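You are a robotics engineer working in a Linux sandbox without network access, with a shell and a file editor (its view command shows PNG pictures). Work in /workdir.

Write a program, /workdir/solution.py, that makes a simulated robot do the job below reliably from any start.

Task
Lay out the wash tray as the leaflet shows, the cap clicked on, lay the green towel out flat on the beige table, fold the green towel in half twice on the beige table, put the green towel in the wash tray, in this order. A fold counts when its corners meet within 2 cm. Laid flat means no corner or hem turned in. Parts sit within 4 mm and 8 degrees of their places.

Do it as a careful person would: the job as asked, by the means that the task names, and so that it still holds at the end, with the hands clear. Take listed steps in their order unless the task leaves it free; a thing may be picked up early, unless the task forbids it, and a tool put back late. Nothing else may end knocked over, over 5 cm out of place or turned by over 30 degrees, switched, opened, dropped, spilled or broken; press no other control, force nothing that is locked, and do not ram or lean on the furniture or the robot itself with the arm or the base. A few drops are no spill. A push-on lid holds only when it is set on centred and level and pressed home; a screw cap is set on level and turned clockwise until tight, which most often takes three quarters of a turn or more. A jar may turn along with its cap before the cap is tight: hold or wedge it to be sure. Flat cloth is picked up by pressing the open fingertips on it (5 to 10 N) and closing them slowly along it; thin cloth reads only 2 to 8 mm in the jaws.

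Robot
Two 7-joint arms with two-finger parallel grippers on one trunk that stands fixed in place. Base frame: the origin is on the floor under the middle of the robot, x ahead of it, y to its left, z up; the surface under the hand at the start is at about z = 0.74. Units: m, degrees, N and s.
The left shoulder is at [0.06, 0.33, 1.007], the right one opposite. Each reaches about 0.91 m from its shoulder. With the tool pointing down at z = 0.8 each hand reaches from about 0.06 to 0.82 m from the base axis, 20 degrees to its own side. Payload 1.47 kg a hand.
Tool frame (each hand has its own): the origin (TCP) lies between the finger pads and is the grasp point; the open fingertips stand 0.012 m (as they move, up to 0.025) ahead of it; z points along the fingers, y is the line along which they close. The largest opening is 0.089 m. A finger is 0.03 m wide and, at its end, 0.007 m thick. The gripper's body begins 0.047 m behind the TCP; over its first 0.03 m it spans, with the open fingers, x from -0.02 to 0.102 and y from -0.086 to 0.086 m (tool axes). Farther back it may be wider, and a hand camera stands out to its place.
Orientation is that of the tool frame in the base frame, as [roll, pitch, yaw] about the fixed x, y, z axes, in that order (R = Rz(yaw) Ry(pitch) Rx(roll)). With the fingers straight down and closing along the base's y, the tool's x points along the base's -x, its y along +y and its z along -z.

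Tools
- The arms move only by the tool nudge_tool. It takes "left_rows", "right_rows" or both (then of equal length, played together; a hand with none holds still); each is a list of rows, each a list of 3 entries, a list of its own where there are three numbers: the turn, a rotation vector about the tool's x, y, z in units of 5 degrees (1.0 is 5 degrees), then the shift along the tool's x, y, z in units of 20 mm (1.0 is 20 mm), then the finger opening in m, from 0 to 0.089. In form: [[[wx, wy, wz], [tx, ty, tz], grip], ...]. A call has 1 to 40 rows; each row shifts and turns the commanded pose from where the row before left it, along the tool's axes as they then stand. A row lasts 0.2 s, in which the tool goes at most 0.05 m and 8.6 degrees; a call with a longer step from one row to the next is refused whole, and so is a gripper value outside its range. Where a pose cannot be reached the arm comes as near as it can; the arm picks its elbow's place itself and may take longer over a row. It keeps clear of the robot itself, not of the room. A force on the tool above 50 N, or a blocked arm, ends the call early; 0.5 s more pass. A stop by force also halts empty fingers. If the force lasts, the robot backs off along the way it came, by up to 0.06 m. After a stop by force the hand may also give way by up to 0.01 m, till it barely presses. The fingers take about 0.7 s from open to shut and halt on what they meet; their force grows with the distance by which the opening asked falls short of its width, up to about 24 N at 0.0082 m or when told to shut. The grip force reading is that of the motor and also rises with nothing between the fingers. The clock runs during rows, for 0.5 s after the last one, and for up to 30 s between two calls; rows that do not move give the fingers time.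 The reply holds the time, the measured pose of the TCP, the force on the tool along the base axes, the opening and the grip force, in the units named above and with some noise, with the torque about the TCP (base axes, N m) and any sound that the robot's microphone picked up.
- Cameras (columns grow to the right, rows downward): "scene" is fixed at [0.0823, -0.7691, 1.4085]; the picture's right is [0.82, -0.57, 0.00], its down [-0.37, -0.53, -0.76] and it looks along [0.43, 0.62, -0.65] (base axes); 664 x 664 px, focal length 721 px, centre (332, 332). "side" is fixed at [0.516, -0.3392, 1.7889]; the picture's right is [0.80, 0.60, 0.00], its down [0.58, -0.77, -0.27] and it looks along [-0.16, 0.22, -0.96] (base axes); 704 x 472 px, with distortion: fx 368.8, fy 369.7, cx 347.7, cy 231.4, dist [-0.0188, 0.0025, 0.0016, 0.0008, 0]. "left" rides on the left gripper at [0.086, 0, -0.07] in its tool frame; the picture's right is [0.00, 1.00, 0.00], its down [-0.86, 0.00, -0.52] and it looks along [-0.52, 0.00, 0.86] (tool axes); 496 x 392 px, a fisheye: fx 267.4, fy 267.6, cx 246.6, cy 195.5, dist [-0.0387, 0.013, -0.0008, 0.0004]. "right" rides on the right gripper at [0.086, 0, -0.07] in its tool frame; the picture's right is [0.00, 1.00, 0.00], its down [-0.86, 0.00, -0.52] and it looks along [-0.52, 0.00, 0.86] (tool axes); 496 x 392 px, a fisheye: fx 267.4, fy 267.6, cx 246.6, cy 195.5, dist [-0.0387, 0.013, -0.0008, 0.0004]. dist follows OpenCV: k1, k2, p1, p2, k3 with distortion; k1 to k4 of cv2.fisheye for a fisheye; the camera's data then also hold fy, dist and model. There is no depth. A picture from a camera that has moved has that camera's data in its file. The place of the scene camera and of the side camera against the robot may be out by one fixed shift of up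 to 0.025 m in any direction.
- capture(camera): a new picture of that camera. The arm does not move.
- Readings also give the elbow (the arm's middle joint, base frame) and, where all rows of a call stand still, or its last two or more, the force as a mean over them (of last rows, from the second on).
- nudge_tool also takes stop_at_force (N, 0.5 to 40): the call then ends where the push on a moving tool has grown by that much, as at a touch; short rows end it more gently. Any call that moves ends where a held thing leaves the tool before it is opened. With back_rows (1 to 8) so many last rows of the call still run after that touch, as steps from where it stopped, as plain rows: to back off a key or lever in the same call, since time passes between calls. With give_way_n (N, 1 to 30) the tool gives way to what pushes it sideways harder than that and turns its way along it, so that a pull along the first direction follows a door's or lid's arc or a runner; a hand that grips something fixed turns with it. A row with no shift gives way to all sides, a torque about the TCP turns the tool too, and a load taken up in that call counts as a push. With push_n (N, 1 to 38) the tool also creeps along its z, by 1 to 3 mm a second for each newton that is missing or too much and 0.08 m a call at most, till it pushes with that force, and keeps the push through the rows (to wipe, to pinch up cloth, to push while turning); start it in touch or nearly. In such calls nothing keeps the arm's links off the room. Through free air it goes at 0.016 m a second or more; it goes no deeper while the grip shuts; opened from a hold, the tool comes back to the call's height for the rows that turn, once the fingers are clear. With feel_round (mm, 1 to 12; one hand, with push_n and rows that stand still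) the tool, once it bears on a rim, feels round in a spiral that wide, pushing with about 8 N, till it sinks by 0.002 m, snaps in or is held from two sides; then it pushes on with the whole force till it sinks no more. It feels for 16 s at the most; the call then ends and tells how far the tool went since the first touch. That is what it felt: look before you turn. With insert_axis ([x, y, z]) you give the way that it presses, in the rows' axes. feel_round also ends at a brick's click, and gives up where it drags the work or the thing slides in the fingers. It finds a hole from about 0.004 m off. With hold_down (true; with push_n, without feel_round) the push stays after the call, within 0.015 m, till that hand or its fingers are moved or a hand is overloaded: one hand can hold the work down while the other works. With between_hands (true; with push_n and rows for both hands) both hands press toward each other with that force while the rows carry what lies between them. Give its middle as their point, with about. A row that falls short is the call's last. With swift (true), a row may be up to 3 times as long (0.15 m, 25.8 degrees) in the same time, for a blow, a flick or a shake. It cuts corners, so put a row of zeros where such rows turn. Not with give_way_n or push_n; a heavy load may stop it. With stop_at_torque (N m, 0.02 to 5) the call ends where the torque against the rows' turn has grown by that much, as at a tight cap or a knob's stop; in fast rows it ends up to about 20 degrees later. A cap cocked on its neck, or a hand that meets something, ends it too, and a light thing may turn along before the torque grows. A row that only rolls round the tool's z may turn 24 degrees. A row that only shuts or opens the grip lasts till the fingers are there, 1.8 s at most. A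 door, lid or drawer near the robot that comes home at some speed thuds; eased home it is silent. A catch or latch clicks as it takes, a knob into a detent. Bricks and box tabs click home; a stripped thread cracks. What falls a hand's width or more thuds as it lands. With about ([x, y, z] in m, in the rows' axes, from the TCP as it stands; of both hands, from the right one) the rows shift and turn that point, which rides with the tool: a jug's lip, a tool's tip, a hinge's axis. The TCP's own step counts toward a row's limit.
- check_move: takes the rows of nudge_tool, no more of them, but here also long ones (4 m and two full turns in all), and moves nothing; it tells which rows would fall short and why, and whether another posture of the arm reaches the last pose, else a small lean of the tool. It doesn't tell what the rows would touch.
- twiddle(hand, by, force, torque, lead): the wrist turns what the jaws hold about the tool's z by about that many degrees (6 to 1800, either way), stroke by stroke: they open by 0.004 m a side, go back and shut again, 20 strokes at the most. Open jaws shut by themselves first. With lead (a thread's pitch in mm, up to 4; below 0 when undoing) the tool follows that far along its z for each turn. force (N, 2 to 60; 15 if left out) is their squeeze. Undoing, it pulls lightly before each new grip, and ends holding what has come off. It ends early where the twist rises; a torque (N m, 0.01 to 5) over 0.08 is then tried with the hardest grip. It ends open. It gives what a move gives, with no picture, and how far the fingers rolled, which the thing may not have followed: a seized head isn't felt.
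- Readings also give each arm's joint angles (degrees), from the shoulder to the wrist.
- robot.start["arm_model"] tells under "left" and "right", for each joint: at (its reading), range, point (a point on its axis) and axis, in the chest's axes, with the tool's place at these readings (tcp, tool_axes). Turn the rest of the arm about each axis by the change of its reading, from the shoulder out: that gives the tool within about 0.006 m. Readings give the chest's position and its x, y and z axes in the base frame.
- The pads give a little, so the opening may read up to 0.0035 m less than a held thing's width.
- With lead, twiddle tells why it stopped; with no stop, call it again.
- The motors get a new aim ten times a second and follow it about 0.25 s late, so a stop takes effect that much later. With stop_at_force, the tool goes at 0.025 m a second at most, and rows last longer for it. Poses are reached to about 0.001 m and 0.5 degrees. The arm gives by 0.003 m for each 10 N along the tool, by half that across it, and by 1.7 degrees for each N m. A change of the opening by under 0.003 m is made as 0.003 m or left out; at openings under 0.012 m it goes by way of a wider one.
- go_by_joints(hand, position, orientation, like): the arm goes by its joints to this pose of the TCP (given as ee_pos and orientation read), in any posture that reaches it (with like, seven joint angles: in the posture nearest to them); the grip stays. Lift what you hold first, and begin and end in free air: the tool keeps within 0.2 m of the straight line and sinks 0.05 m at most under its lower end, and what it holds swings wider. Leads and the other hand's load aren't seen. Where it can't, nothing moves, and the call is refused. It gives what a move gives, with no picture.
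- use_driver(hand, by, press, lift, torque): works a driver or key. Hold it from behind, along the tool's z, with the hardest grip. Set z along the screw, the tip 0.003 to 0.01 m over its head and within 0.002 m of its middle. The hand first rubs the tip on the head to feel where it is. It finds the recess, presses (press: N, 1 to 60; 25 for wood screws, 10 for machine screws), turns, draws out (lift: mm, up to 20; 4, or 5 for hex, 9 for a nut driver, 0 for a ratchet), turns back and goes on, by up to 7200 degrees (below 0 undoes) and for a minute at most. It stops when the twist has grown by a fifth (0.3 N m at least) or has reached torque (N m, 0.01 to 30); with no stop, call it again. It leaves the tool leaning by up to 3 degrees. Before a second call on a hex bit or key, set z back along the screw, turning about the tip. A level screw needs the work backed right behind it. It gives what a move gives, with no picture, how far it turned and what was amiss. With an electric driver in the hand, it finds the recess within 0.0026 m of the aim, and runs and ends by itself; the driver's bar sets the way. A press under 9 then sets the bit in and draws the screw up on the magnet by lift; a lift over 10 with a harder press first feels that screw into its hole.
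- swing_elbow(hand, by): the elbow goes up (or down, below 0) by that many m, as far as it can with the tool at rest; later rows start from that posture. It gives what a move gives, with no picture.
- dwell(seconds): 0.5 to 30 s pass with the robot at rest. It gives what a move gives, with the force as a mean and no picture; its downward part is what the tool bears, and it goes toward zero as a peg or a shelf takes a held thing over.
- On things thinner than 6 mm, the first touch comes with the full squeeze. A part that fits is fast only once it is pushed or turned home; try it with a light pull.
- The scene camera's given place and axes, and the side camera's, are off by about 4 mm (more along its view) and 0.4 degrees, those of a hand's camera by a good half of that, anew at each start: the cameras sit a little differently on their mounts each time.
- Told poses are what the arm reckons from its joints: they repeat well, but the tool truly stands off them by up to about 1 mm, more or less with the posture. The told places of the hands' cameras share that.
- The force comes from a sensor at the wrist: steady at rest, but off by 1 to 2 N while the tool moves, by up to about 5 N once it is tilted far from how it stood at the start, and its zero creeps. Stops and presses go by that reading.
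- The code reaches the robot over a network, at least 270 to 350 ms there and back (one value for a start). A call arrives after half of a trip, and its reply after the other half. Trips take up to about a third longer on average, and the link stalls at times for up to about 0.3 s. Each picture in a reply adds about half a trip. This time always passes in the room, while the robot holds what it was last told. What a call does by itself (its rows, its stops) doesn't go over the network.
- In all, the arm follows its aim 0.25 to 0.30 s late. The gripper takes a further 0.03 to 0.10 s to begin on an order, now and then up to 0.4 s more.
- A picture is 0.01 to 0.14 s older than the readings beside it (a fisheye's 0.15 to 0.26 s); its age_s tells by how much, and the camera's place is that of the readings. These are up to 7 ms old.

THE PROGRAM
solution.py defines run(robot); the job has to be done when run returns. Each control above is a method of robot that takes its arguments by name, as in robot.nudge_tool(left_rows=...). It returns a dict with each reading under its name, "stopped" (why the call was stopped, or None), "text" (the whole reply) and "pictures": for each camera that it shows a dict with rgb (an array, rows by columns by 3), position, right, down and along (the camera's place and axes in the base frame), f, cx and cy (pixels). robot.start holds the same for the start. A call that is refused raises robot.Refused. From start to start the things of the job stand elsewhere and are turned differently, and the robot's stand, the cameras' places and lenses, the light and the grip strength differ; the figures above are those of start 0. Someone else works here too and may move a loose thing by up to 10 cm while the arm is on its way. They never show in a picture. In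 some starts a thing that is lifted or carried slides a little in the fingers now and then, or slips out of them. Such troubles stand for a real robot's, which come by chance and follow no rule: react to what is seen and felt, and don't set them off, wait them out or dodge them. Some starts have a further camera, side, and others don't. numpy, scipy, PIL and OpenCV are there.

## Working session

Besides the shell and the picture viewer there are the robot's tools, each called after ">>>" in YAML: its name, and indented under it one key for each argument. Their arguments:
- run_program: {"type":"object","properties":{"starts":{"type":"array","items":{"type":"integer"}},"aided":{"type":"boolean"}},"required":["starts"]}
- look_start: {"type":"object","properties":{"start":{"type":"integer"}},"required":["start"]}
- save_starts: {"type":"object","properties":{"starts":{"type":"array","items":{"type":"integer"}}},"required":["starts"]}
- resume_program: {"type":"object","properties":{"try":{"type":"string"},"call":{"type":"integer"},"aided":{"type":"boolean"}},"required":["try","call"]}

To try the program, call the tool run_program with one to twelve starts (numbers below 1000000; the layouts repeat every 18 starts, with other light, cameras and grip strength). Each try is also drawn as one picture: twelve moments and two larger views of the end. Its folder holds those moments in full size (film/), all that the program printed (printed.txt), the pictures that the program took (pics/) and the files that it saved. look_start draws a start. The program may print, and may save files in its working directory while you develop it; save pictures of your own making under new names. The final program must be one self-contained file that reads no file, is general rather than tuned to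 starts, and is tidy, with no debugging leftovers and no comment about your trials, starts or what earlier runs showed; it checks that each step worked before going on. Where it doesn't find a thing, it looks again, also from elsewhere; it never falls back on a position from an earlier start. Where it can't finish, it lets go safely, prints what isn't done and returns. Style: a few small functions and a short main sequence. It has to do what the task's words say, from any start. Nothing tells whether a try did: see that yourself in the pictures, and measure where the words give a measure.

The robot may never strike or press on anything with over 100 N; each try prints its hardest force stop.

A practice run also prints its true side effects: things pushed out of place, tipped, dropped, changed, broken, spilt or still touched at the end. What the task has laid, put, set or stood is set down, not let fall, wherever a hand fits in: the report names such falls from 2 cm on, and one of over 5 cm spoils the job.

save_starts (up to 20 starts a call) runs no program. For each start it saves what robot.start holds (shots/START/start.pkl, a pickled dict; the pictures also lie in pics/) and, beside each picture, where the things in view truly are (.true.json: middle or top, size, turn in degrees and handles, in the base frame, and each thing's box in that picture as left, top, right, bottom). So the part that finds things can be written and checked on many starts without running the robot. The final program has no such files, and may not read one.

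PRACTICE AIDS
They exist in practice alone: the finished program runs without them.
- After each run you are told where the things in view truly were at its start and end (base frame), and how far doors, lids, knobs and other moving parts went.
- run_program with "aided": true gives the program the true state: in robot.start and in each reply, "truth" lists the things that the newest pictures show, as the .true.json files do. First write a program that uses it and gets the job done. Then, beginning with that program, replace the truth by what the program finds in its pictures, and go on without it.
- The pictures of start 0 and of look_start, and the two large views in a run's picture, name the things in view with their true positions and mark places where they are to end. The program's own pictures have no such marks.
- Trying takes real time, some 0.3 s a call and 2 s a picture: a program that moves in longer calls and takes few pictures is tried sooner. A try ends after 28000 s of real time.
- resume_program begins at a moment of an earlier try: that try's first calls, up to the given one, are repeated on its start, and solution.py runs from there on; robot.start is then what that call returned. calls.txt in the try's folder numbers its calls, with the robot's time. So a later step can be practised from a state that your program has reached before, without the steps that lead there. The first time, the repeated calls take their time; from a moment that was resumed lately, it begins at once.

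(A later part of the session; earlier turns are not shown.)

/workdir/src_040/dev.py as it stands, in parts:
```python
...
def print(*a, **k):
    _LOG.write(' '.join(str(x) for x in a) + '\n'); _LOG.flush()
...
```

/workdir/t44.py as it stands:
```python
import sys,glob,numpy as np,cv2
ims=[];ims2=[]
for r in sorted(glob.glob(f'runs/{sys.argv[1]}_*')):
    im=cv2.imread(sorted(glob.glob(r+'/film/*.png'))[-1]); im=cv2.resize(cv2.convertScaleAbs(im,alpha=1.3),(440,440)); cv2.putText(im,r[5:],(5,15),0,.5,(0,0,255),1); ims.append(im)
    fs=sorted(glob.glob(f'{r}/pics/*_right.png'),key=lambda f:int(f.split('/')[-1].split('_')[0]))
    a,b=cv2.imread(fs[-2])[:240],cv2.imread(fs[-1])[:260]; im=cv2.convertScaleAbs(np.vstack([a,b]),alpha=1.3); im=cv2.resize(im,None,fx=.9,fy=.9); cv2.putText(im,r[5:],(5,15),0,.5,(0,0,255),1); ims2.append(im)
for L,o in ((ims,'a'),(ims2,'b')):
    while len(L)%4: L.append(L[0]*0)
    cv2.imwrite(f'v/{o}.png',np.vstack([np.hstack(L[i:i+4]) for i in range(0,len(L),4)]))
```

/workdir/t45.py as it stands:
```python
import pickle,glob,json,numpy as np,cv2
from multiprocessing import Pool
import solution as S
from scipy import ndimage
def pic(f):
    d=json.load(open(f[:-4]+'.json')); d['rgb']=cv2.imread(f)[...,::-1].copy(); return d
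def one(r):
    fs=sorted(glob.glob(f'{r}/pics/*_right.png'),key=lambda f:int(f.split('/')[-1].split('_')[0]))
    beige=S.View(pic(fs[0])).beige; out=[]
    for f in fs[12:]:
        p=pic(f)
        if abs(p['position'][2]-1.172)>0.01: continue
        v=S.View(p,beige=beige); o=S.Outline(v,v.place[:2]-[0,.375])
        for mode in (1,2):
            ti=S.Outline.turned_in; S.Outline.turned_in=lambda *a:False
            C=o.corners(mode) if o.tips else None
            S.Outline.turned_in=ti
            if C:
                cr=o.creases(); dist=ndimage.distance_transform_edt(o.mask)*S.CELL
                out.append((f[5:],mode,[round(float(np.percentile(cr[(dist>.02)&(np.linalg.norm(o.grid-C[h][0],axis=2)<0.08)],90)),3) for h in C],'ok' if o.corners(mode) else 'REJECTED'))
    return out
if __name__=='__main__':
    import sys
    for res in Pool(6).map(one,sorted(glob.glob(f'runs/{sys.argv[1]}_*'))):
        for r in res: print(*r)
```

>>> run_program:
  starts: [145,146,147,148,149,150,151,152,153,154,155,158]

```text
start 145: the program ran to its end; ended at 820 s after 358 calls; force stops 0; side effects: none; picture: runs/041_start145/film.png
truly, at the start (base frame, m): white soap dish middle [0.642, 0.023, 0.749], turned 74.0 degrees; pink soap middle [0.459, -0.102, 0.753], turned 81.0 degrees; orange hand scrubber middle [0.56, 0.141, 0.755], turned -57.0 degrees; yellow lotion bottle middle [0.648, 0.251, 0.793], turned 127.0 degrees; white push cap middle [0.715, 0.157, 0.751], turned 91.0 degrees; green towel middle [0.351, 0.096, 0.763], its own corners [[0.359, 0.08, 0.743], [0.294, -0.009, 0.751], [0.319, 0.169, 0.762], [0.471, 0.053, 0.743]], 25% lying open; beige table top [0.547, 0.233, 0.74], turned 90.0 degrees; wash tray top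 [0.351, -0.34, 0.746], turned 90.0 degrees; pink fridge bottle middle [0.54, 0.31, 0.815], turned 90.0 degrees; pink fridge bottle middle [0.445, 0.31, 0.815], turned 90.0 degrees; pink fridge bottle middle [0.54, 0.4, 0.815], turned 90.0 degrees; small yellow funnel middle [0.445, 0.4, 0.775], turned 90.0 degrees; steel brush cup middle [0.35, 0.3, 0.77], turned -90.0 degrees; small yellow funnel middle [0.35, 0.39, 0.775], turned 90.0 degrees; wash tray middle [0.395, -0.34, 0.754], turned -90.0 degrees; short bottle brush middle [0.272, 0.345, 0.806], turned -90.0 degrees
truly, at the end (base frame, m):

start 146: the program ran to its end; ended at 800 s after 356 calls; force stops 0; side effects: none; picture: runs/041_start146/film.png
truly, at the start (base frame, m): white soap dish middle [0.517, -0.094, 0.749], turned 129.0 degrees; pink soap middle [0.63, -0.05, 0.753], turned -67.0 degrees; orange hand scrubber middle [0.719, 0.065, 0.755], turned -66.0 degrees; yellow lotion bottle middle [0.665, 0.193, 0.793], turned -108.0 degrees; white push cap middle [0.628, -0.159, 0.751], turned -112.0 degrees; green towel middle [0.395, 0.036, 0.763], its own corners [[0.404, 0.023, 0.743], [0.356, -0.074, 0.751], [0.348, 0.12, 0.743], [0.509, -0.004, 0.744]], 24% lying open; beige table top [0.547, 0.183, 0.74], turned 90.0 degrees; wash tray top [0.351, -0.39, 0.746], turned 90.0 degrees; pink fridge bottle middle [0.445, 0.26, 0.815], turned 90.0 degrees; pink fridge bottle middle [0.54, 0.26, 0.815], turned 90.0 degrees; pink fridge bottle middle [0.54, 0.35, 0.815], turned 90.0 degrees; steel brush cup middle [0.35, 0.25, 0.77], turned -90.0 degrees; short bottle brush middle [0.272, 0.295, 0.806], turned -90.0 degrees; small yellow funnel middle [0.445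, 0.35, 0.775], turned 90.0 degrees; small yellow funnel middle [0.35, 0.34, 0.775], turned 90.0 degrees; black funnel peg middle [0.295, 0.425, 0.795], turned -90.0 degrees
truly, at the end (base frame, m): white soap dish middle [0.501, -0.305, 0.769], turned 90.0 degrees; pink soap middle [0.501, -0.305, 0.777], turned -89.0 degrees; orange hand scrubber middle [0.502, -0.397, 0.773], turned 90.0 degrees; yellow lotion bottle middle [0.503, -0.479, 0.801], turned -91.0 degrees; white push cap middle [0.503, -0.479, 0.853], turned -73.0 degrees; green towel middle [0.347, -0.346, 0.76], its own corners [[0.276, -0.255, 0.749], [0.279, -0.261, 0.759], [0.285, -0.254, 0.76], [0.278, -0.261, 0.773]], 24% lying open; beige table top [0.547, 0.183, 0.74], turned 90.0 degrees; wash tray top [0.352, -0.39, 0.746], turned 90.0 degrees; pink fridge bottle middle [0.445, 0.26, 0.815], turned 90.0 degrees; black funnel peg middle [0.295, 0.425, 0.795], turned -90.0 degrees; pink fridge bottle middle [0.54, 0.35, 0.815], turned 90.0 degrees; black funnel peg middle [0.295, 0.48, 0.795], turned -90.0 degrees; small yellow funnel middle [0.35, 0.34, 0.775], turned 90.0 degrees; short bottle brush middle [0.272, 0.295, 0.806], turned -90.0 degrees; white bottle peg middle [0.295, 0.54, 0.803], turned -90.0 degrees; small yellow funnel middle [0.445, 0.35, 0.775], turned 90.0 degrees

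start 147: the program ran to its end; ended at 843 s after 358 calls; force stops 0; side effects: none; picture: runs/041_start147/film.png
truly, at the start (base frame, m): white soap dish middle [0.62, -0.194, 0.749], turned -97.0 degrees; pink soap middle [0.65, -0.037, 0.753], turned 96.0 degrees; orange hand scrubber middle [0.65, 0.084, 0.755], turned 80.0 degrees; yellow lotion bottle middle [0.758, 0.059, 0.793], turned 175.0 degrees; white push cap middle [0.547, -0.138, 0.751], turned -34.0 degrees; green towel middle [0.368, 0.038, 0.763], its own corners [[0.359, 0.021, 0.743], [0.316, -0.07, 0.749], [0.361, 0.155, 0.746], [0.468, -0.001, 0.743]], 25% lying open; beige table top [0.547, 0.183, 0.74], turned 90.0 degrees; wash tray top [0.351, -0.39, 0.746], turned 90.0 degrees; pink fridge bottle middle [0.445, 0.26, 0.815], turned 90.0 degrees; pink fridge bottle middle [0.54, 0.26, 0.815], turned 90.0 degrees; wash tray middle [0.395, -0.39, 0.754], turned -90.0 degrees; steel brush cup middle [0.35, 0.25, 0.77], turned -90.0 degrees; pink fridge bottle middle [0.54, 0.35, 0.815], turned 90.0 degrees; small yellow funnel middle [0.445, 0.35, 0.775], turned 90.0 degrees; short bottle brush middle [0.272, 0.295, 0.806], turned -90.0 degrees; small yellow funnel middle [0.35, 0.34, 0.775], turned 90.0 degrees
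truly, at the end (base frame, m):

start 148: the program ran to its end; ended at 722 s after 314 calls; force stops 0; side effects: none; picture: runs/041_start148/film.png
truly, at the start (base frame, m): white soap dish middle [0.57, -0.219, 0.749], turned 161.0 degrees; pink soap middle [0.862, -0.022, 0.753], turned -93.0 degrees; orange hand scrubber middle [0.654, 0.01, 0.755], turned -104.0 degrees; yellow lotion bottle middle [0.757, 0.058, 0.793], turned 47.0 degrees; white push cap middle [0.711, -0.078, 0.751], turned -62.0 degrees; green towel middle [0.445, -0.024, 0.761], its own corners [[0.448, -0.047, 0.743], [0.383, -0.134, 0.751], [0.428, 0.036, 0.743], [0.564, -0.083, 0.749]], 27% lying open; beige table top [0.647, 0.133, 0.74], turned 90.0 degrees; wash tray top [0.451, -0.44, 0.746], turned 90.0 degrees; pink fridge bottle middle [0.545, 0.21, 0.815], turned 90.0 degrees; steel brush cup middle [0.45, 0.2, 0.77], turned -90.0 degrees; short bottle brush middle [0.372, 0.245, 0.806], turned -90.0 degrees; pink fridge bottle middle [0.64, 0.21, 0.815], turned 90.0 degrees; small yellow funnel middle [0.45, 0.29, 0.775], turned 90.0 degrees; small yellow funnel middle [0.545, 0.3, 0.775], turned 90.0 degrees; pink fridge bottle middle [0.64, 0.3, 0.815], turned 90.0 degrees; black funnel peg middle [0.395, 0.375, 0.795], turned -90.0 degrees
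truly, at the end (base frame, m): white soap dish middle [0.604, -0.355, 0.769], turned 91.0 degrees; pink soap middle [0.605, -0.357, 0.777], turned -89.0 degrees; orange hand scrubber middle [0.606, -0.448, 0.773], turned -90.0 degrees; yellow lotion bottle middle [0.606, -0.531, 0.801], turned -85.0 degrees; white push cap middle [0.606, -0.531, 0.853], turned 30.0 degrees; green towel middle [0.453, -0.402, 0.76], its own corners [[0.381, -0.318, 0.768], [0.386, -0.306, 0.758], [0.381, -0.316, 0.755], [0.401, -0.309, 0.749]], 24% lying open; beige table top [0.647, 0.133, 0.74], turned 90.0 degrees; wash tray top [0.455, -0.442, 0.746], turned 91.0 degrees; black funnel peg middle [0.395, 0.375, 0.795], turned -90.0 degrees; black funnel peg middle [0.395, 0.43, 0.795], turned -90.0 degrees; white bottle peg middle [0.395, 0.49, 0.803], turned -90.0 degrees; white bottle peg middle [0.395, 0.555, 0.803], turned -90.0 degrees; short bottle brush middle [0.372, 0.245, 0.806], turned -90.0 degrees; peg strip middle [0.395, 0.5, 0.75], turned -90.0 degrees; small yellow funnel middle [0.45, 0.29, 0.775], turned 90.0 degrees; pink fridge bottle middle [0.545, 0.21, 0.815], turned 90.0 degrees

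start 149: the program ran to its end; ended at 854 s after 370 calls; force stops 0; side effects: none; picture: runs/041_start149/film.png
truly, at the start (base frame, m): white soap dish middle [0.514, -0.004, 0.749], turned 155.0 degrees; pink soap middle [0.809, 0.14, 0.753], turned -98.0 degrees; orange hand scrubber middle [0.633, -0.015, 0.755], turned -154.0 degrees; yellow lotion bottle middle [0.67, 0.114, 0.793], turned 104.0 degrees; white push cap middle [0.659, 0.302, 0.751], turned 119.0 degrees; green towel middle [0.511, 0.214, 0.764], its own corners [[0.502, 0.199, 0.743], [0.429, 0.133, 0.751], [0.525, 0.322, 0.743], [0.598, 0.139, 0.747]], 24% lying open; beige table top [0.647, 0.333, 0.74], turned 90.0 degrees; wash tray top [0.451, -0.24, 0.746], turned 90.0 degrees; wash tray middle [0.495, -0.24, 0.754], turned -90.0 degrees; pink fridge bottle middle [0.545, 0.41, 0.815], turned 90.0 degrees; steel brush cup middle [0.45, 0.4, 0.77], turned -90.0 degrees; short bottle brush middle [0.372, 0.445, 0.806], turned -90.0 degrees; pink fridge bottle middle [0.64, 0.41, 0.815], turned 90.0 degrees; small yellow funnel middle [0.45, 0.49, 0.775], turned 90.0 degrees; small yellow funnel middle [0.545, 0.5, 0.775], turned 90.0 degrees; black funnel peg middle [0.395, 0.575, 0.795], turned -90.0 degrees
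truly, at the end (base frame, m): white soap dish middle [0.601, -0.156, 0.769], turned 90.0 degrees; pink soap middle [0.6, -0.157, 0.777], turned -89.0 degrees; orange hand scrubber middle [0.602, -0.249, 0.773], turned -90.0 degrees; yellow lotion bottle middle [0.6, -0.331, 0.801], turned -89.0 degrees; white push cap middle [0.6, -0.331, 0.853], turned -88.0 degrees; green towel middle [0.447, -0.195, 0.761], its own corners [[0.373, -0.106, 0.749], [0.388, -0.107, 0.756], [0.379, -0.105, 0.762], [0.377, -0.111, 0.768]], 25% lying open; beige table top [0.647, 0.333, 0.74], turned 90.0 degrees; wash tray top [0.451, -0.24, 0.746], turned 90.0 degrees; short bottle brush middle [0.372, 0.445, 0.806], turned -90.0 degrees; pink fridge bottle middle [0.545, 0.41, 0.815], turned 90.0 degrees; steel brush cup middle [0.45, 0.401, 0.77], turned -91.0 degrees; small yellow funnel middle [0.45, 0.49, 0.775], turned 90.0 degrees; black funnel peg middle [0.395, 0.575, 0.795], turned -90.0 degrees; pink fridge bottle middle [0.64, 0.41, 0.815], turned 90.0 degrees; black funnel peg middle [0.395, 0.63, 0.795], turned -90.0 degrees; small yellow funnel middle [0.545, 0.5, 0.775], turned 90.0 degrees

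start 150: the program ran to its end; ended at 831 s after 361 calls; force stops 0; side effects: none; picture: runs/041_start150/film.png
truly, at the start (base frame, m): white soap dish middle [0.426, -0.109, 0.749], turned 92.0 degrees; pink soap middle [0.644, 0.076, 0.753], turned -88.0 degrees; orange hand scrubber middle [0.634, 0.272, 0.755], turned -44.0 degrees; yellow lotion bottle middle [0.532, 0.16, 0.793], turned -123.0 degrees; white push cap middle [0.754, 0.148, 0.751], turned 32.0 degrees; green towel middle [0.342, 0.091, 0.764], its own corners [[0.348, 0.079, 0.743], [0.287, -0.012, 0.75], [0.323, 0.163, 0.743], [0.471, 0.044, 0.745]], 24% lying open; beige table top [0.548, 0.233, 0.74], turned 90.0 degrees; wash tray top [0.351, -0.34, 0.746], turned 90.0 degrees; pink fridge bottle middle [0.445, 0.31, 0.815], turned 90.0 degrees; pink fridge bottle middle [0.54, 0.31, 0.815], turned 90.0 degrees; pink fridge bottle middle [0.54, 0.4, 0.815], turned 90.0 degrees; steel brush cup middle [0.35, 0.3, 0.77], turned -90.0 degrees; small yellow funnel middle [0.445, 0.4, 0.775], turned 90.0 degrees; small yellow funnel middle [0.35, 0.39, 0.775], turned 90.0 degrees; short bottle brush middle [0.272, 0.345, 0.806], turned -90.0 degrees; black funnel peg middle [0.295, 0.475, 0.795], turned -90.0 degrees
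truly, at the end (base frame, m): white soap dish middle [0.501, -0.254, 0.769], turned 90.0 degrees; pink soap middle [0.502, -0.253, 0.777], turned -90.0 degrees; orange hand scrubber middle [0.503, -0.347, 0.773], turned 90.0 degrees; yellow lotion bottle middle [0.502, -0.429, 0.801], turned -93.0 degrees; white push cap middle [0.502, -0.429, 0.853], turned 135.0 degrees; green towel middle [0.346, -0.297, 0.759], its own corners [[0.274, -0.213, 0.749], [0.275, -0.211, 0.755], [0.278, -0.204, 0.764], [0.279, -0.214, 0.772]], 25% lying open; beige table top [0.548, 0.233, 0.74], turned 90.0 degrees; wash tray top [0.351, -0.339, 0.746], turned 90.0 degrees; pink fridge bottle middle [0.445, 0.31, 0.815], turned 90.0 degrees; pink fridge bottle middle [0.54, 0.4, 0.815], turned 90.0 degrees; black funnel peg middle [0.295, 0.475, 0.795], turned -90.0 degrees; short bottle brush middle [0.272, 0.345, 0.806], turned -90.0 degrees; small yellow funnel middle [0.35, 0.39, 0.775], turned 90.0 degrees; pink fridge bottle middle [0.54, 0.31, 0.815], turned 90.0 degrees; small yellow funnel middle [0.445, 0.4, 0.775], turned 90.0 degrees; steel brush cup middle [0.35, 0.3, 0.77], turned -90.0 degrees

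start 151: the program ran to its end; ended at 1048 s after 444 calls; force stops 0; side effects: none; picture: runs/041_start151/film.png
truly, at the start (base frame, m): white soap dish middle [0.632, 0.001, 0.749], turned -94.0 degrees; pink soap middle [0.657, 0.109, 0.753], turned 75.0 degrees; orange hand scrubber middle [0.783, 0.158, 0.755], turned 164.0 degrees; yellow lotion bottle middle [0.68, 0.238, 0.793], turned 89.0 degrees; white push cap middle [0.755, 0.363, 0.751], turned 0.0 degrees; green towel middle [0.418, 0.208, 0.763], its own corners [[0.423, 0.192, 0.743], [0.358, 0.104, 0.751], [0.387, 0.301, 0.743], [0.531, 0.151, 0.747]], 25% lying open; beige table top [0.648, 0.332, 0.74], turned 90.0 degrees; wash tray top [0.451, -0.24, 0.746], turned 90.0 degrees; pink fridge bottle middle [0.545, 0.41, 0.815], turned 90.0 degrees; steel brush cup middle [0.45, 0.4, 0.77], turned -90.0 degrees; short bottle brush middle [0.372, 0.445, 0.806], turned -90.0 degrees; pink fridge bottle middle [0.64, 0.41, 0.815], turned 90.0 degrees; small yellow funnel middle [0.45, 0.49, 0.775], turned 90.0 degrees; pink fridge bottle middle [0.64, 0.5, 0.815], turned 90.0 degrees; small yellow funnel middle [0.545, 0.5, 0.775], turned 90.0 degrees; black funnel peg middle [0.395, 0.575, 0.795], turned -90.0 degrees
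truly, at the end (base frame, m): white soap dish middle [0.601, -0.154, 0.769], turned -90.0 degrees; pink soap middle [0.602, -0.153, 0.777], turned 90.0 degrees; orange hand scrubber middle [0.603, -0.247, 0.773], turned -90.0 degrees; yellow lotion bottle middle [0.602, -0.329, 0.801], turned -90.0 degrees; white push cap middle [0.602, -0.329, 0.853], turned 93.0 degrees; green towel middle [0.449, -0.198, 0.759], its own corners [[0.39, -0.104, 0.749], [0.379, -0.107, 0.756], [0.382, -0.104, 0.761], [0.379, -0.117, 0.772]], 25% lying open; beige table top [0.648, 0.332, 0.74], turned 90.0 degrees; wash tray top [0.452, -0.24, 0.746], turned 90.0 degrees; short bottle brush middle [0.369, 0.459, 0.806], turned -101.0 degrees; pink fridge bottle middle [0.545, 0.41, 0.815], turned 90.0 degrees; steel brush cup middle [0.45, 0.4, 0.77], turned -90.0 degrees; small yellow funnel middle [0.45, 0.49, 0.775], turned 90.0 degrees; black funnel peg middle [0.395, 0.575, 0.795], turned -90.0 degrees; pink fridge bottle middle [0.64, 0.41, 0.815], turned 90.0 degrees; black funnel peg middle [0.395, 0.63, 0.795], turned -90.0 degrees; small yellow funnel middle [0.545, 0.5, 0.775], turned 90.0 degrees

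start 152: the program ran to its end; ended at 902 s after 381 calls; force stops 0; side effects: none; picture: runs/041_start152/film.png
truly, at the start (base frame, m): white soap dish middle [0.613, -0.126, 0.749], turned -86.0 degrees; pink soap middle [0.651, 0.224, 0.753], turned 96.0 degrees; orange hand scrubber middle [0.502, -0.085, 0.755], turned -26.0 degrees; yellow lotion bottle middle [0.631, 0.126, 0.793], turned -151.0 degrees; white push cap middle [0.731, 0.064, 0.751], turned 82.0 degrees; green towel middle [0.374, 0.087, 0.766], its own corners [[0.378, 0.074, 0.743], [0.318, -0.015, 0.749], [0.366, 0.163, 0.743], [0.482, 0.036, 0.743]], 23% lying open; beige table top [0.597, 0.233, 0.74], turned 90.0 degrees; wash tray top [0.401, -0.34, 0.746], turned 90.0 degrees; pink fridge bottle middle [0.495, 0.31, 0.815], turned 90.0 degrees; wash tray middle [0.445, -0.34, 0.754], turned -90.0 degrees; wash tray leaflet middle [0.8, -0.28, 0.873], turned -90.0 degrees; steel brush cup middle [0.4, 0.3, 0.77], turned -90.0 degrees; pink fridge bottle middle [0.59, 0.31, 0.815], turned 90.0 degrees; short bottle brush middle [0.322, 0.345, 0.806], turned -90.0 degrees; small yellow funnel middle [0.4, 0.39, 0.775], turned 90.0 degrees; pink fridge bottle middle [0.59, 0.4, 0.815], turned 90.0 degrees
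truly, at the end (base frame, m): white soap dish middle [0.554, -0.255, 0.769], turned -89.0 degrees; pink soap middle [0.556, -0.257, 0.777], turned 91.0 degrees; orange hand scrubber middle [0.557, -0.347, 0.773], turned 90.0 degrees; yellow lotion bottle middle [0.557, -0.429, 0.801], turned -95.0 degrees; white push cap middle [0.557, -0.429, 0.853], turned 166.0 degrees; green towel middle [0.407, -0.297, 0.76], its own corners [[0.347, -0.206, 0.763], [0.343, -0.212, 0.767], [0.339, -0.207, 0.751], [0.344, -0.21, 0.756]], 24% lying open; beige table top [0.597, 0.233, 0.74], turned 90.0 degrees; wash tray top [0.405, -0.341, 0.746], turned 91.0 degrees; pink fridge bottle middle [0.495, 0.31, 0.815], turned 90.0 degrees; black funnel peg middle [0.345, 0.475, 0.795], turned -90.0 degrees; short bottle brush middle [0.322, 0.345, 0.806], turned -90.0 degrees; small yellow funnel middle [0.4, 0.39, 0.775], turned 90.0 degrees; steel brush cup middle [0.4, 0.3, 0.77], turned -90.0 degrees; pink fridge bottle middle [0.59, 0.4, 0.815], turned 90.0 degrees; small yellow funnel middle [0.495, 0.4, 0.775], turned 90.0 degrees; pink fridge bottle middle [0.59, 0.31, 0.815], turned 90.0 degrees

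start 153: the program ran to its end; ended at 769 s after 345 calls; force stops 0; side effects: none; picture: runs/041_start153/film.png
truly, at the start (base frame, m): white soap dish middle [0.704, -0.003, 0.749], turned -134.0 degrees; pink soap middle [0.568, -0.092, 0.753], turned -21.0 degrees; orange hand scrubber middle [0.559, 0.031, 0.755], turned 121.0 degrees; yellow lotion bottle middle [0.66, 0.244, 0.793], turned -1.0 degrees; white push cap middle [0.661, 0.149, 0.751], turned 12.0 degrees; green towel middle [0.363, 0.024, 0.764], its own corners [[0.367, 0.01, 0.743], [0.303, -0.077, 0.751], [0.331, 0.104, 0.743], [0.48, -0.028, 0.743]], 24% lying open; beige table top [0.547, 0.183, 0.74], turned 90.0 degrees; wash tray top [0.351, -0.39, 0.746], turned 90.0 degrees; wash tray leaflet middle [0.743, -0.34, 0.873], turned -95.0 degrees; pink fridge bottle middle [0.445, 0.26, 0.815], turned 90.0 degrees; pink fridge bottle middle [0.54, 0.26, 0.815], turned 90.0 degrees; wash tray middle [0.395, -0.39, 0.754], turned -90.0 degrees; pink fridge bottle middle [0.54, 0.35, 0.815], turned 90.0 degrees; steel brush cup middle [0.35, 0.25, 0.77], turned -90.0 degrees; short bottle brush middle [0.272, 0.295, 0.806], turned -90.0 degrees; small yellow funnel middle [0.445, 0.35, 0.775], turned 90.0 degrees
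truly, at the end (base frame, m): white soap dish middle [0.501, -0.304, 0.769], turned -90.0 degrees; pink soap middle [0.501, -0.306, 0.777], turned -90.0 degrees; orange hand scrubber middle [0.503, -0.398, 0.773], turned 90.0 degrees; yellow lotion bottle middle [0.502, -0.479, 0.801], turned -90.0 degrees; white push cap middle [0.502, -0.479, 0.853], turned 15.0 degrees; green towel middle [0.344, -0.344, 0.761], its own corners [[0.287, -0.253, 0.753], [0.276, -0.262, 0.758], [0.277, -0.26, 0.764], [0.276, -0.27, 0.77]], 24% lying open; beige table top [0.547, 0.183, 0.74], turned 90.0 degrees; wash tray top [0.351, -0.39, 0.746], turned 90.0 degrees; pink fridge bottle middle [0.445, 0.26, 0.815], turned 90.0 degrees; black funnel peg middle [0.295, 0.425, 0.795], turned -90.0 degrees; pink fridge bottle middle [0.54, 0.35, 0.815], turned 90.0 degrees; small yellow funnel middle [0.35, 0.34, 0.775], turned 90.0 degrees; short bottle brush middle [0.272, 0.295, 0.806], turned -90.0 degrees; white bottle peg middle [0.295, 0.54, 0.803], turned -90.0 degrees; small yellow funnel middle [0.445, 0.35, 0.775], turned 90.0 degrees; pink fridge bottle middle [0.54, 0.26, 0.815], turned 90.0 degrees

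start 154: the program ran to its end; ended at 687 s after 299 calls; force stops 0; side effects: none; picture: runs/041_start154/film.png
truly, at the start (base frame, m): white soap dish middle [0.714, -0.108, 0.749], turned 102.0 degrees; pink soap middle [0.508, -0.226, 0.753], turned -38.0 degrees; orange hand scrubber middle [0.723, 0.006, 0.755], turned 20.0 degrees; yellow lotion bottle middle [0.635, 0.049, 0.793], turned -127.0 degrees; white push cap middle [0.628, 0.138, 0.751], turned -99.0 degrees; green towel middle [0.428, 0.0, 0.766], its own corners [[0.427, -0.013, 0.743], [0.365, -0.095, 0.755], [0.425, 0.071, 0.743], [0.538, -0.047, 0.743]], 21% lying open; beige table top [0.597, 0.133, 0.74], turned 90.0 degrees; wash tray top [0.401, -0.44, 0.746], turned 90.0 degrees; pink fridge bottle middle [0.495, 0.21, 0.815], turned 90.0 degrees; pink fridge bottle middle [0.59, 0.21, 0.815], turned 90.0 degrees; steel brush cup middle [0.4, 0.2, 0.77], turned -90.0 degrees; short bottle brush middle [0.322, 0.245, 0.806], turned -90.0 degrees; pink fridge bottle middle [0.59, 0.3, 0.815], turned 90.0 degrees; small yellow funnel middle [0.4, 0.29, 0.775], turned 90.0 degrees; small yellow funnel middle [0.495, 0.3, 0.775], turned 90.0 degrees; black funnel peg middle [0.345, 0.375, 0.795], turned -90.0 degrees
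truly, at the end (base frame, m): white soap dish middle [0.552, -0.354, 0.769], turned 91.0 degrees; pink soap middle [0.551, -0.355, 0.777], turned -89.0 degrees; orange hand scrubber middle [0.554, -0.448, 0.773], turned 90.0 degrees; yellow lotion bottle middle [0.553, -0.531, 0.801], turned -93.0 degrees; white push cap middle [0.553, -0.531, 0.853], turned -4.0 degrees; green towel middle [0.401, -0.397, 0.759], its own corners [[0.345, -0.304, 0.749], [0.338, -0.308, 0.756], [0.338, -0.305, 0.763], [0.338, -0.312, 0.77]], 25% lying open; beige table top [0.597, 0.133, 0.74], turned 90.0 degrees; wash tray top [0.402, -0.44, 0.746], turned 90.0 degrees; black funnel peg middle [0.345, 0.375, 0.795], turned -90.0 degrees; black funnel peg middle [0.345, 0.43, 0.795], turned -90.0 degrees; white bottle peg middle [0.345, 0.49, 0.803], turned -90.0 degrees; white bottle peg middle [0.345, 0.555, 0.803], turned -90.0 degrees; small yellow funnel middle [0.4, 0.29, 0.775], turned 90.0 degrees; pink fridge bottle middle [0.495, 0.21, 0.815], turned 90.0 degrees; short bottle brush middle [0.322, 0.245, 0.806], turned -90.0 degrees; peg strip middle [0.345, 0.5, 0.75], turned -90.0 degrees

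start 155: the program ran to its end; ended at 778 s after 343 calls; force stops 0; side effects: none; picture: runs/041_start155/film.png
truly, at the start (base frame, m): white soap dish middle [0.502, -0.132, 0.749], turned -99.0 degrees; pink soap middle [0.658, 0.016, 0.753], turned -110.0 degrees; orange hand scrubber middle [0.798, 0.063, 0.755], turned 128.0 degrees; yellow lotion bottle middle [0.745, 0.203, 0.793], turned 105.0 degrees; white push cap middle [0.762, -0.02, 0.751], turned -54.0 degrees; green towel middle [0.443, 0.064, 0.765], its own corners [[0.426, 0.044, 0.743], [0.371, -0.03, 0.75], [0.455, 0.159, 0.743], [0.519, -0.002, 0.745]], 23% lying open; beige table top [0.647, 0.183, 0.74], turned 90.0 degrees; wash tray top [0.451, -0.39, 0.746], turned 90.0 degrees; pink fridge bottle middle [0.545, 0.26, 0.815], turned 90.0 degrees; steel brush cup middle [0.45, 0.25, 0.77], turned -90.0 degrees; short bottle brush middle [0.372, 0.295, 0.806], turned -90.0 degrees; pink fridge bottle middle [0.64, 0.26, 0.815], turned 90.0 degrees; small yellow funnel middle [0.45, 0.34, 0.775], turned 90.0 degrees; pink fridge bottle middle [0.64, 0.35, 0.815], turned 90.0 degrees; small yellow funnel middle [0.545, 0.35, 0.775], turned 90.0 degrees; wash tray middle [0.495, -0.39, 0.754], turned -90.0 degrees
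truly, at the end (base frame, m): white soap dish middle [0.6, -0.304, 0.769], turned -90.0 degrees; pink soap middle [0.599, -0.305, 0.777], turned -90.0 degrees; orange hand scrubber middle [0.603, -0.398, 0.773], turned 90.0 degrees; yellow lotion bottle middle [0.602, -0.48, 0.801], turned -88.0 degrees; white push cap middle [0.602, -0.48, 0.853], turned -44.0 degrees; green towel middle [0.449, -0.348, 0.76], its own corners [[0.384, -0.254, 0.749], [0.387, -0.264, 0.755], [0.386, -0.254, 0.755], [0.384, -0.259, 0.776]], 26% lying open; beige table top [0.647, 0.183, 0.74], turned 90.0 degrees; wash tray top [0.451, -0.39, 0.746], turned 90.0 degrees; black funnel peg middle [0.395, 0.425, 0.795], turned -90.0 degrees; black funnel peg middle [0.395, 0.48, 0.795], turned -90.0 degrees; short bottle brush middle [0.372, 0.295, 0.806], turned -90.0 degrees; white bottle peg middle [0.395, 0.54, 0.803], turned -90.0 degrees; small yellow funnel middle [0.45, 0.34, 0.775], turned 90.0 degrees; pink fridge bottle middle [0.545, 0.26, 0.815], turned 90.0 degrees; white bottle peg middle [0.395, 0.605, 0.803], turned -90.0 degrees; steel brush cup middle [0.45, 0.25, 0.77], turned -90.0 degrees

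start 158: the program ran to its end; ended at 693 s after 305 calls; force stops 0; side effects: none; picture: runs/041_start158/film.png
truly, at the start (base frame, m): white soap dish middle [0.539, -0.11, 0.749], turned -117.0 degrees; pink soap middle [0.402, -0.113, 0.753], turned 111.0 degrees; orange hand scrubber middle [0.678, 0.038, 0.755], turned -28.0 degrees; yellow lotion bottle middle [0.557, 0.069, 0.793], turned -67.0 degrees; white push cap middle [0.756, 0.034, 0.751], turned 168.0 degrees; green towel middle [0.325, 0.017, 0.764], its own corners [[0.311, 0.0, 0.743], [0.271, -0.085, 0.749], [0.298, 0.132, 0.743], [0.43, -0.02, 0.748]], 24% lying open; beige table top [0.548, 0.182, 0.74], turned 90.0 degrees; wash tray top [0.351, -0.39, 0.746], turned 90.0 degrees; pink fridge bottle middle [0.445, 0.26, 0.815], turned 90.0 degrees; wash tray leaflet middle [0.738, -0.337, 0.873], turned -91.0 degrees; pink fridge bottle middle [0.54, 0.26, 0.815], turned 90.0 degrees; wash tray middle [0.395, -0.39, 0.754], turned -90.0 degrees; steel brush cup middle [0.35, 0.25, 0.77], turned -90.0 degrees; pink fridge bottle middle [0.54, 0.35, 0.815], turned 90.0 degrees; short bottle brush middle [0.272, 0.295, 0.806], turned -90.0 degrees; small yellow funnel middle [0.445, 0.35, 0.775], turned 90.0 degrees
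truly, at the end (base frame, m): white soap dish middle [0.501, -0.305, 0.769], turned -90.0 degrees; pink soap middle [0.502, -0.303, 0.777], turned 90.0 degrees; orange hand scrubber middle [0.503, -0.399, 0.773], turned 90.0 degrees; yellow lotion bottle middle [0.501, -0.48, 0.801], turned -86.0 degrees; white push cap middle [0.501, -0.48, 0.853], turned -18.0 degrees; green towel middle [0.346, -0.346, 0.759], its own corners [[0.282, -0.254, 0.761], [0.277, -0.264, 0.773], [0.276, -0.257, 0.75], [0.277, -0.255, 0.756]], 25% lying open; beige table top [0.548, 0.182, 0.74], turned 90.0 degrees; wash tray top [0.351, -0.39, 0.746], turned 90.0 degrees; pink fridge bottle middle [0.445, 0.26, 0.815], turned 90.0 degrees; black funnel peg middle [0.295, 0.425, 0.795], turned -90.0 degrees; pink fridge bottle middle [0.54, 0.35, 0.815], turned 90.0 degrees; black funnel peg middle [0.295, 0.48, 0.795], turned -90.0 degrees; small yellow funnel middle [0.35, 0.34, 0.775], turned 90.0 degrees; white bottle peg middle [0.295, 0.54, 0.803], turned -90.0 degrees; short bottle brush middle [0.272, 0.295, 0.806], turned -90.0 degrees; small yellow funnel middle [0.445, 0.35, 0.775], turned 90.0 degrees
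```

```bash
cd /workdir; cat runs/041_*/printed.txt; python3 - <<'E'
import numpy as np
C={146:[[0.276, -0.255, 0.749], [0.279, -0.261, 0.759], [0.285, -0.254, 0.76], [0.278, -0.261, 0.773]],
148:[[0.381, -0.318, 0.768], [0.386, -0.306, 0.758], [0.381, -0.316, 0.755], [0.401, -0.309, 0.749]],
149:[[0.373, -0.106, 0.749], [0.388, -0.107, 0.756], [0.379, -0.105, 0.762], [0.377, -0.111, 0.768]],
150:[[0.274, -0.213, 0.749], [0.275, -0.211, 0.755], [0.278, -0.204, 0.764], [0.279, -0.214, 0.772]],
151:[[0.39, -0.104, 0.749], [0.379, -0.107, 0.756], [0.382, -0.104, 0.761], [0.379, -0.117, 0.772]],
152:[[0.347, -0.206, 0.763], [0.343, -0.212, 0.767], [0.339, -0.207, 0.751], [0.344, -0.21, 0.756]],
153:[[0.287, -0.253, 0.753], [0.276, -0.262, 0.758], [0.277, -0.26, 0.764], [0.276, -0.27, 0.77]],
154:[[0.345, -0.304, 0.749], [0.338, -0.308, 0.756], [0.338, -0.305, 0.763], [0.338, -0.312, 0.77]],
155:[[0.384, -0.254, 0.749], [0.387, -0.264, 0.755], [0.386, -0.254, 0.755], [0.384, -0.259, 0.776]],
158:[[0.282, -0.254, 0.761], [0.277, -0.264, 0.773], [0.276, -0.257, 0.75], [0.277, -0.255, 0.756]]}
for k,c in C.items():
    c=np.array(c)*1000; c=c[np.argsort(c[:,2])]; print(k,round(np.linalg.norm(c[:,None,:2]-c[:,:2],axis=2).max(),1),(c-[*c[0,:2],740]).round().astype(int).tolist())
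E
python3 t44.py 041; python3 t45.py 041
```

```text
146 9.9 [[0, 0, 9], [3, -6, 19], [9, 1, 20], [2, -6, 33]]
148 21.9 [[0, 0, 9], [-20, -7, 15], [-15, 3, 18], [-20, -9, 28]]
149 15.0 [[0, 0, 9], [15, -1, 16], [6, 1, 22], [4, -5, 28]]
150 10.0 [[0, 0, 9], [1, 2, 15], [4, 9, 24], [5, -1, 32]]
151 17.0 [[0, 0, 9], [-11, -3, 16], [-8, 0, 21], [-11, -13, 32]]
152 8.1 [[0, 0, 11], [5, -3, 16], [8, 1, 23], [4, -5, 27]]
153 20.2 [[0, 0, 13], [-11, -9, 18], [-10, -7, 24], [-11, -17, 30]]
154 10.6 [[0, 0, 9], [-7, -4, 16], [-7, -1, 23], [-7, -8, 30]]
155 10.4 [[0, 0, 9], [3, -10, 15], [2, 0, 15], [0, -5, 36]]
158 11.2 [[0, 0, 10], [1, 2, 16], [6, 3, 21], [1, -7, 33]]
041_start145/pics/378_right.png 1 [0.02, 0.018] ok
041_start145/pics/395_right.png 2 [0.017, 0.015] ok
041_start146/pics/376_right.png 1 [0.019, 0.014] ok
041_start146/pics/393_right.png 2 [0.024, 0.012] ok
041_start147/pics/378_right.png 1 [0.015, 0.02] ok
041_start147/pics/395_right.png 2 [0.025, 0.023] ok
041_start148/pics/332_right.png 1 [0.014, 0.011] ok
041_start148/pics/349_right.png 2 [0.018, 0.016] ok
041_start149/pics/392_right.png 1 [0.025, 0.014] ok
041_start149/pics/409_right.png 2 [0.026, 0.009] ok
041_start150/pics/384_right.png 1 [0.014, 0.013] ok
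041_start150/pics/401_right.png 2 [0.032, 0.024] ok
041_start151/pics/471_right.png 1 [0.013, 0.013] ok
041_start151/pics/488_right.png 2 [0.036, 0.017] ok
041_start152/pics/405_right.png 1 [0.02, 0.017] ok
041_start152/pics/422_right.png 2 [0.031, 0.018] ok
041_start153/pics/367_right.png 1 [0.009, 0.023] ok
041_start153/pics/384_right.png 2 [0.029, 0.012] ok
041_start154/pics/314_right.png 1 [0.019, 0.02] ok
041_start154/pics/331_right.png 2 [0.029, 0.021] ok
041_start155/pics/364_right.png 1 [0.011, 0.027] ok
041_start155/pics/381_right.png 2 [0.039, 0.022] ok
041_start158/pics/322_right.png 1 [0.012, 0.017] ok
041_start158/pics/340_right.png 2 [0.033, 0.019] ok
```

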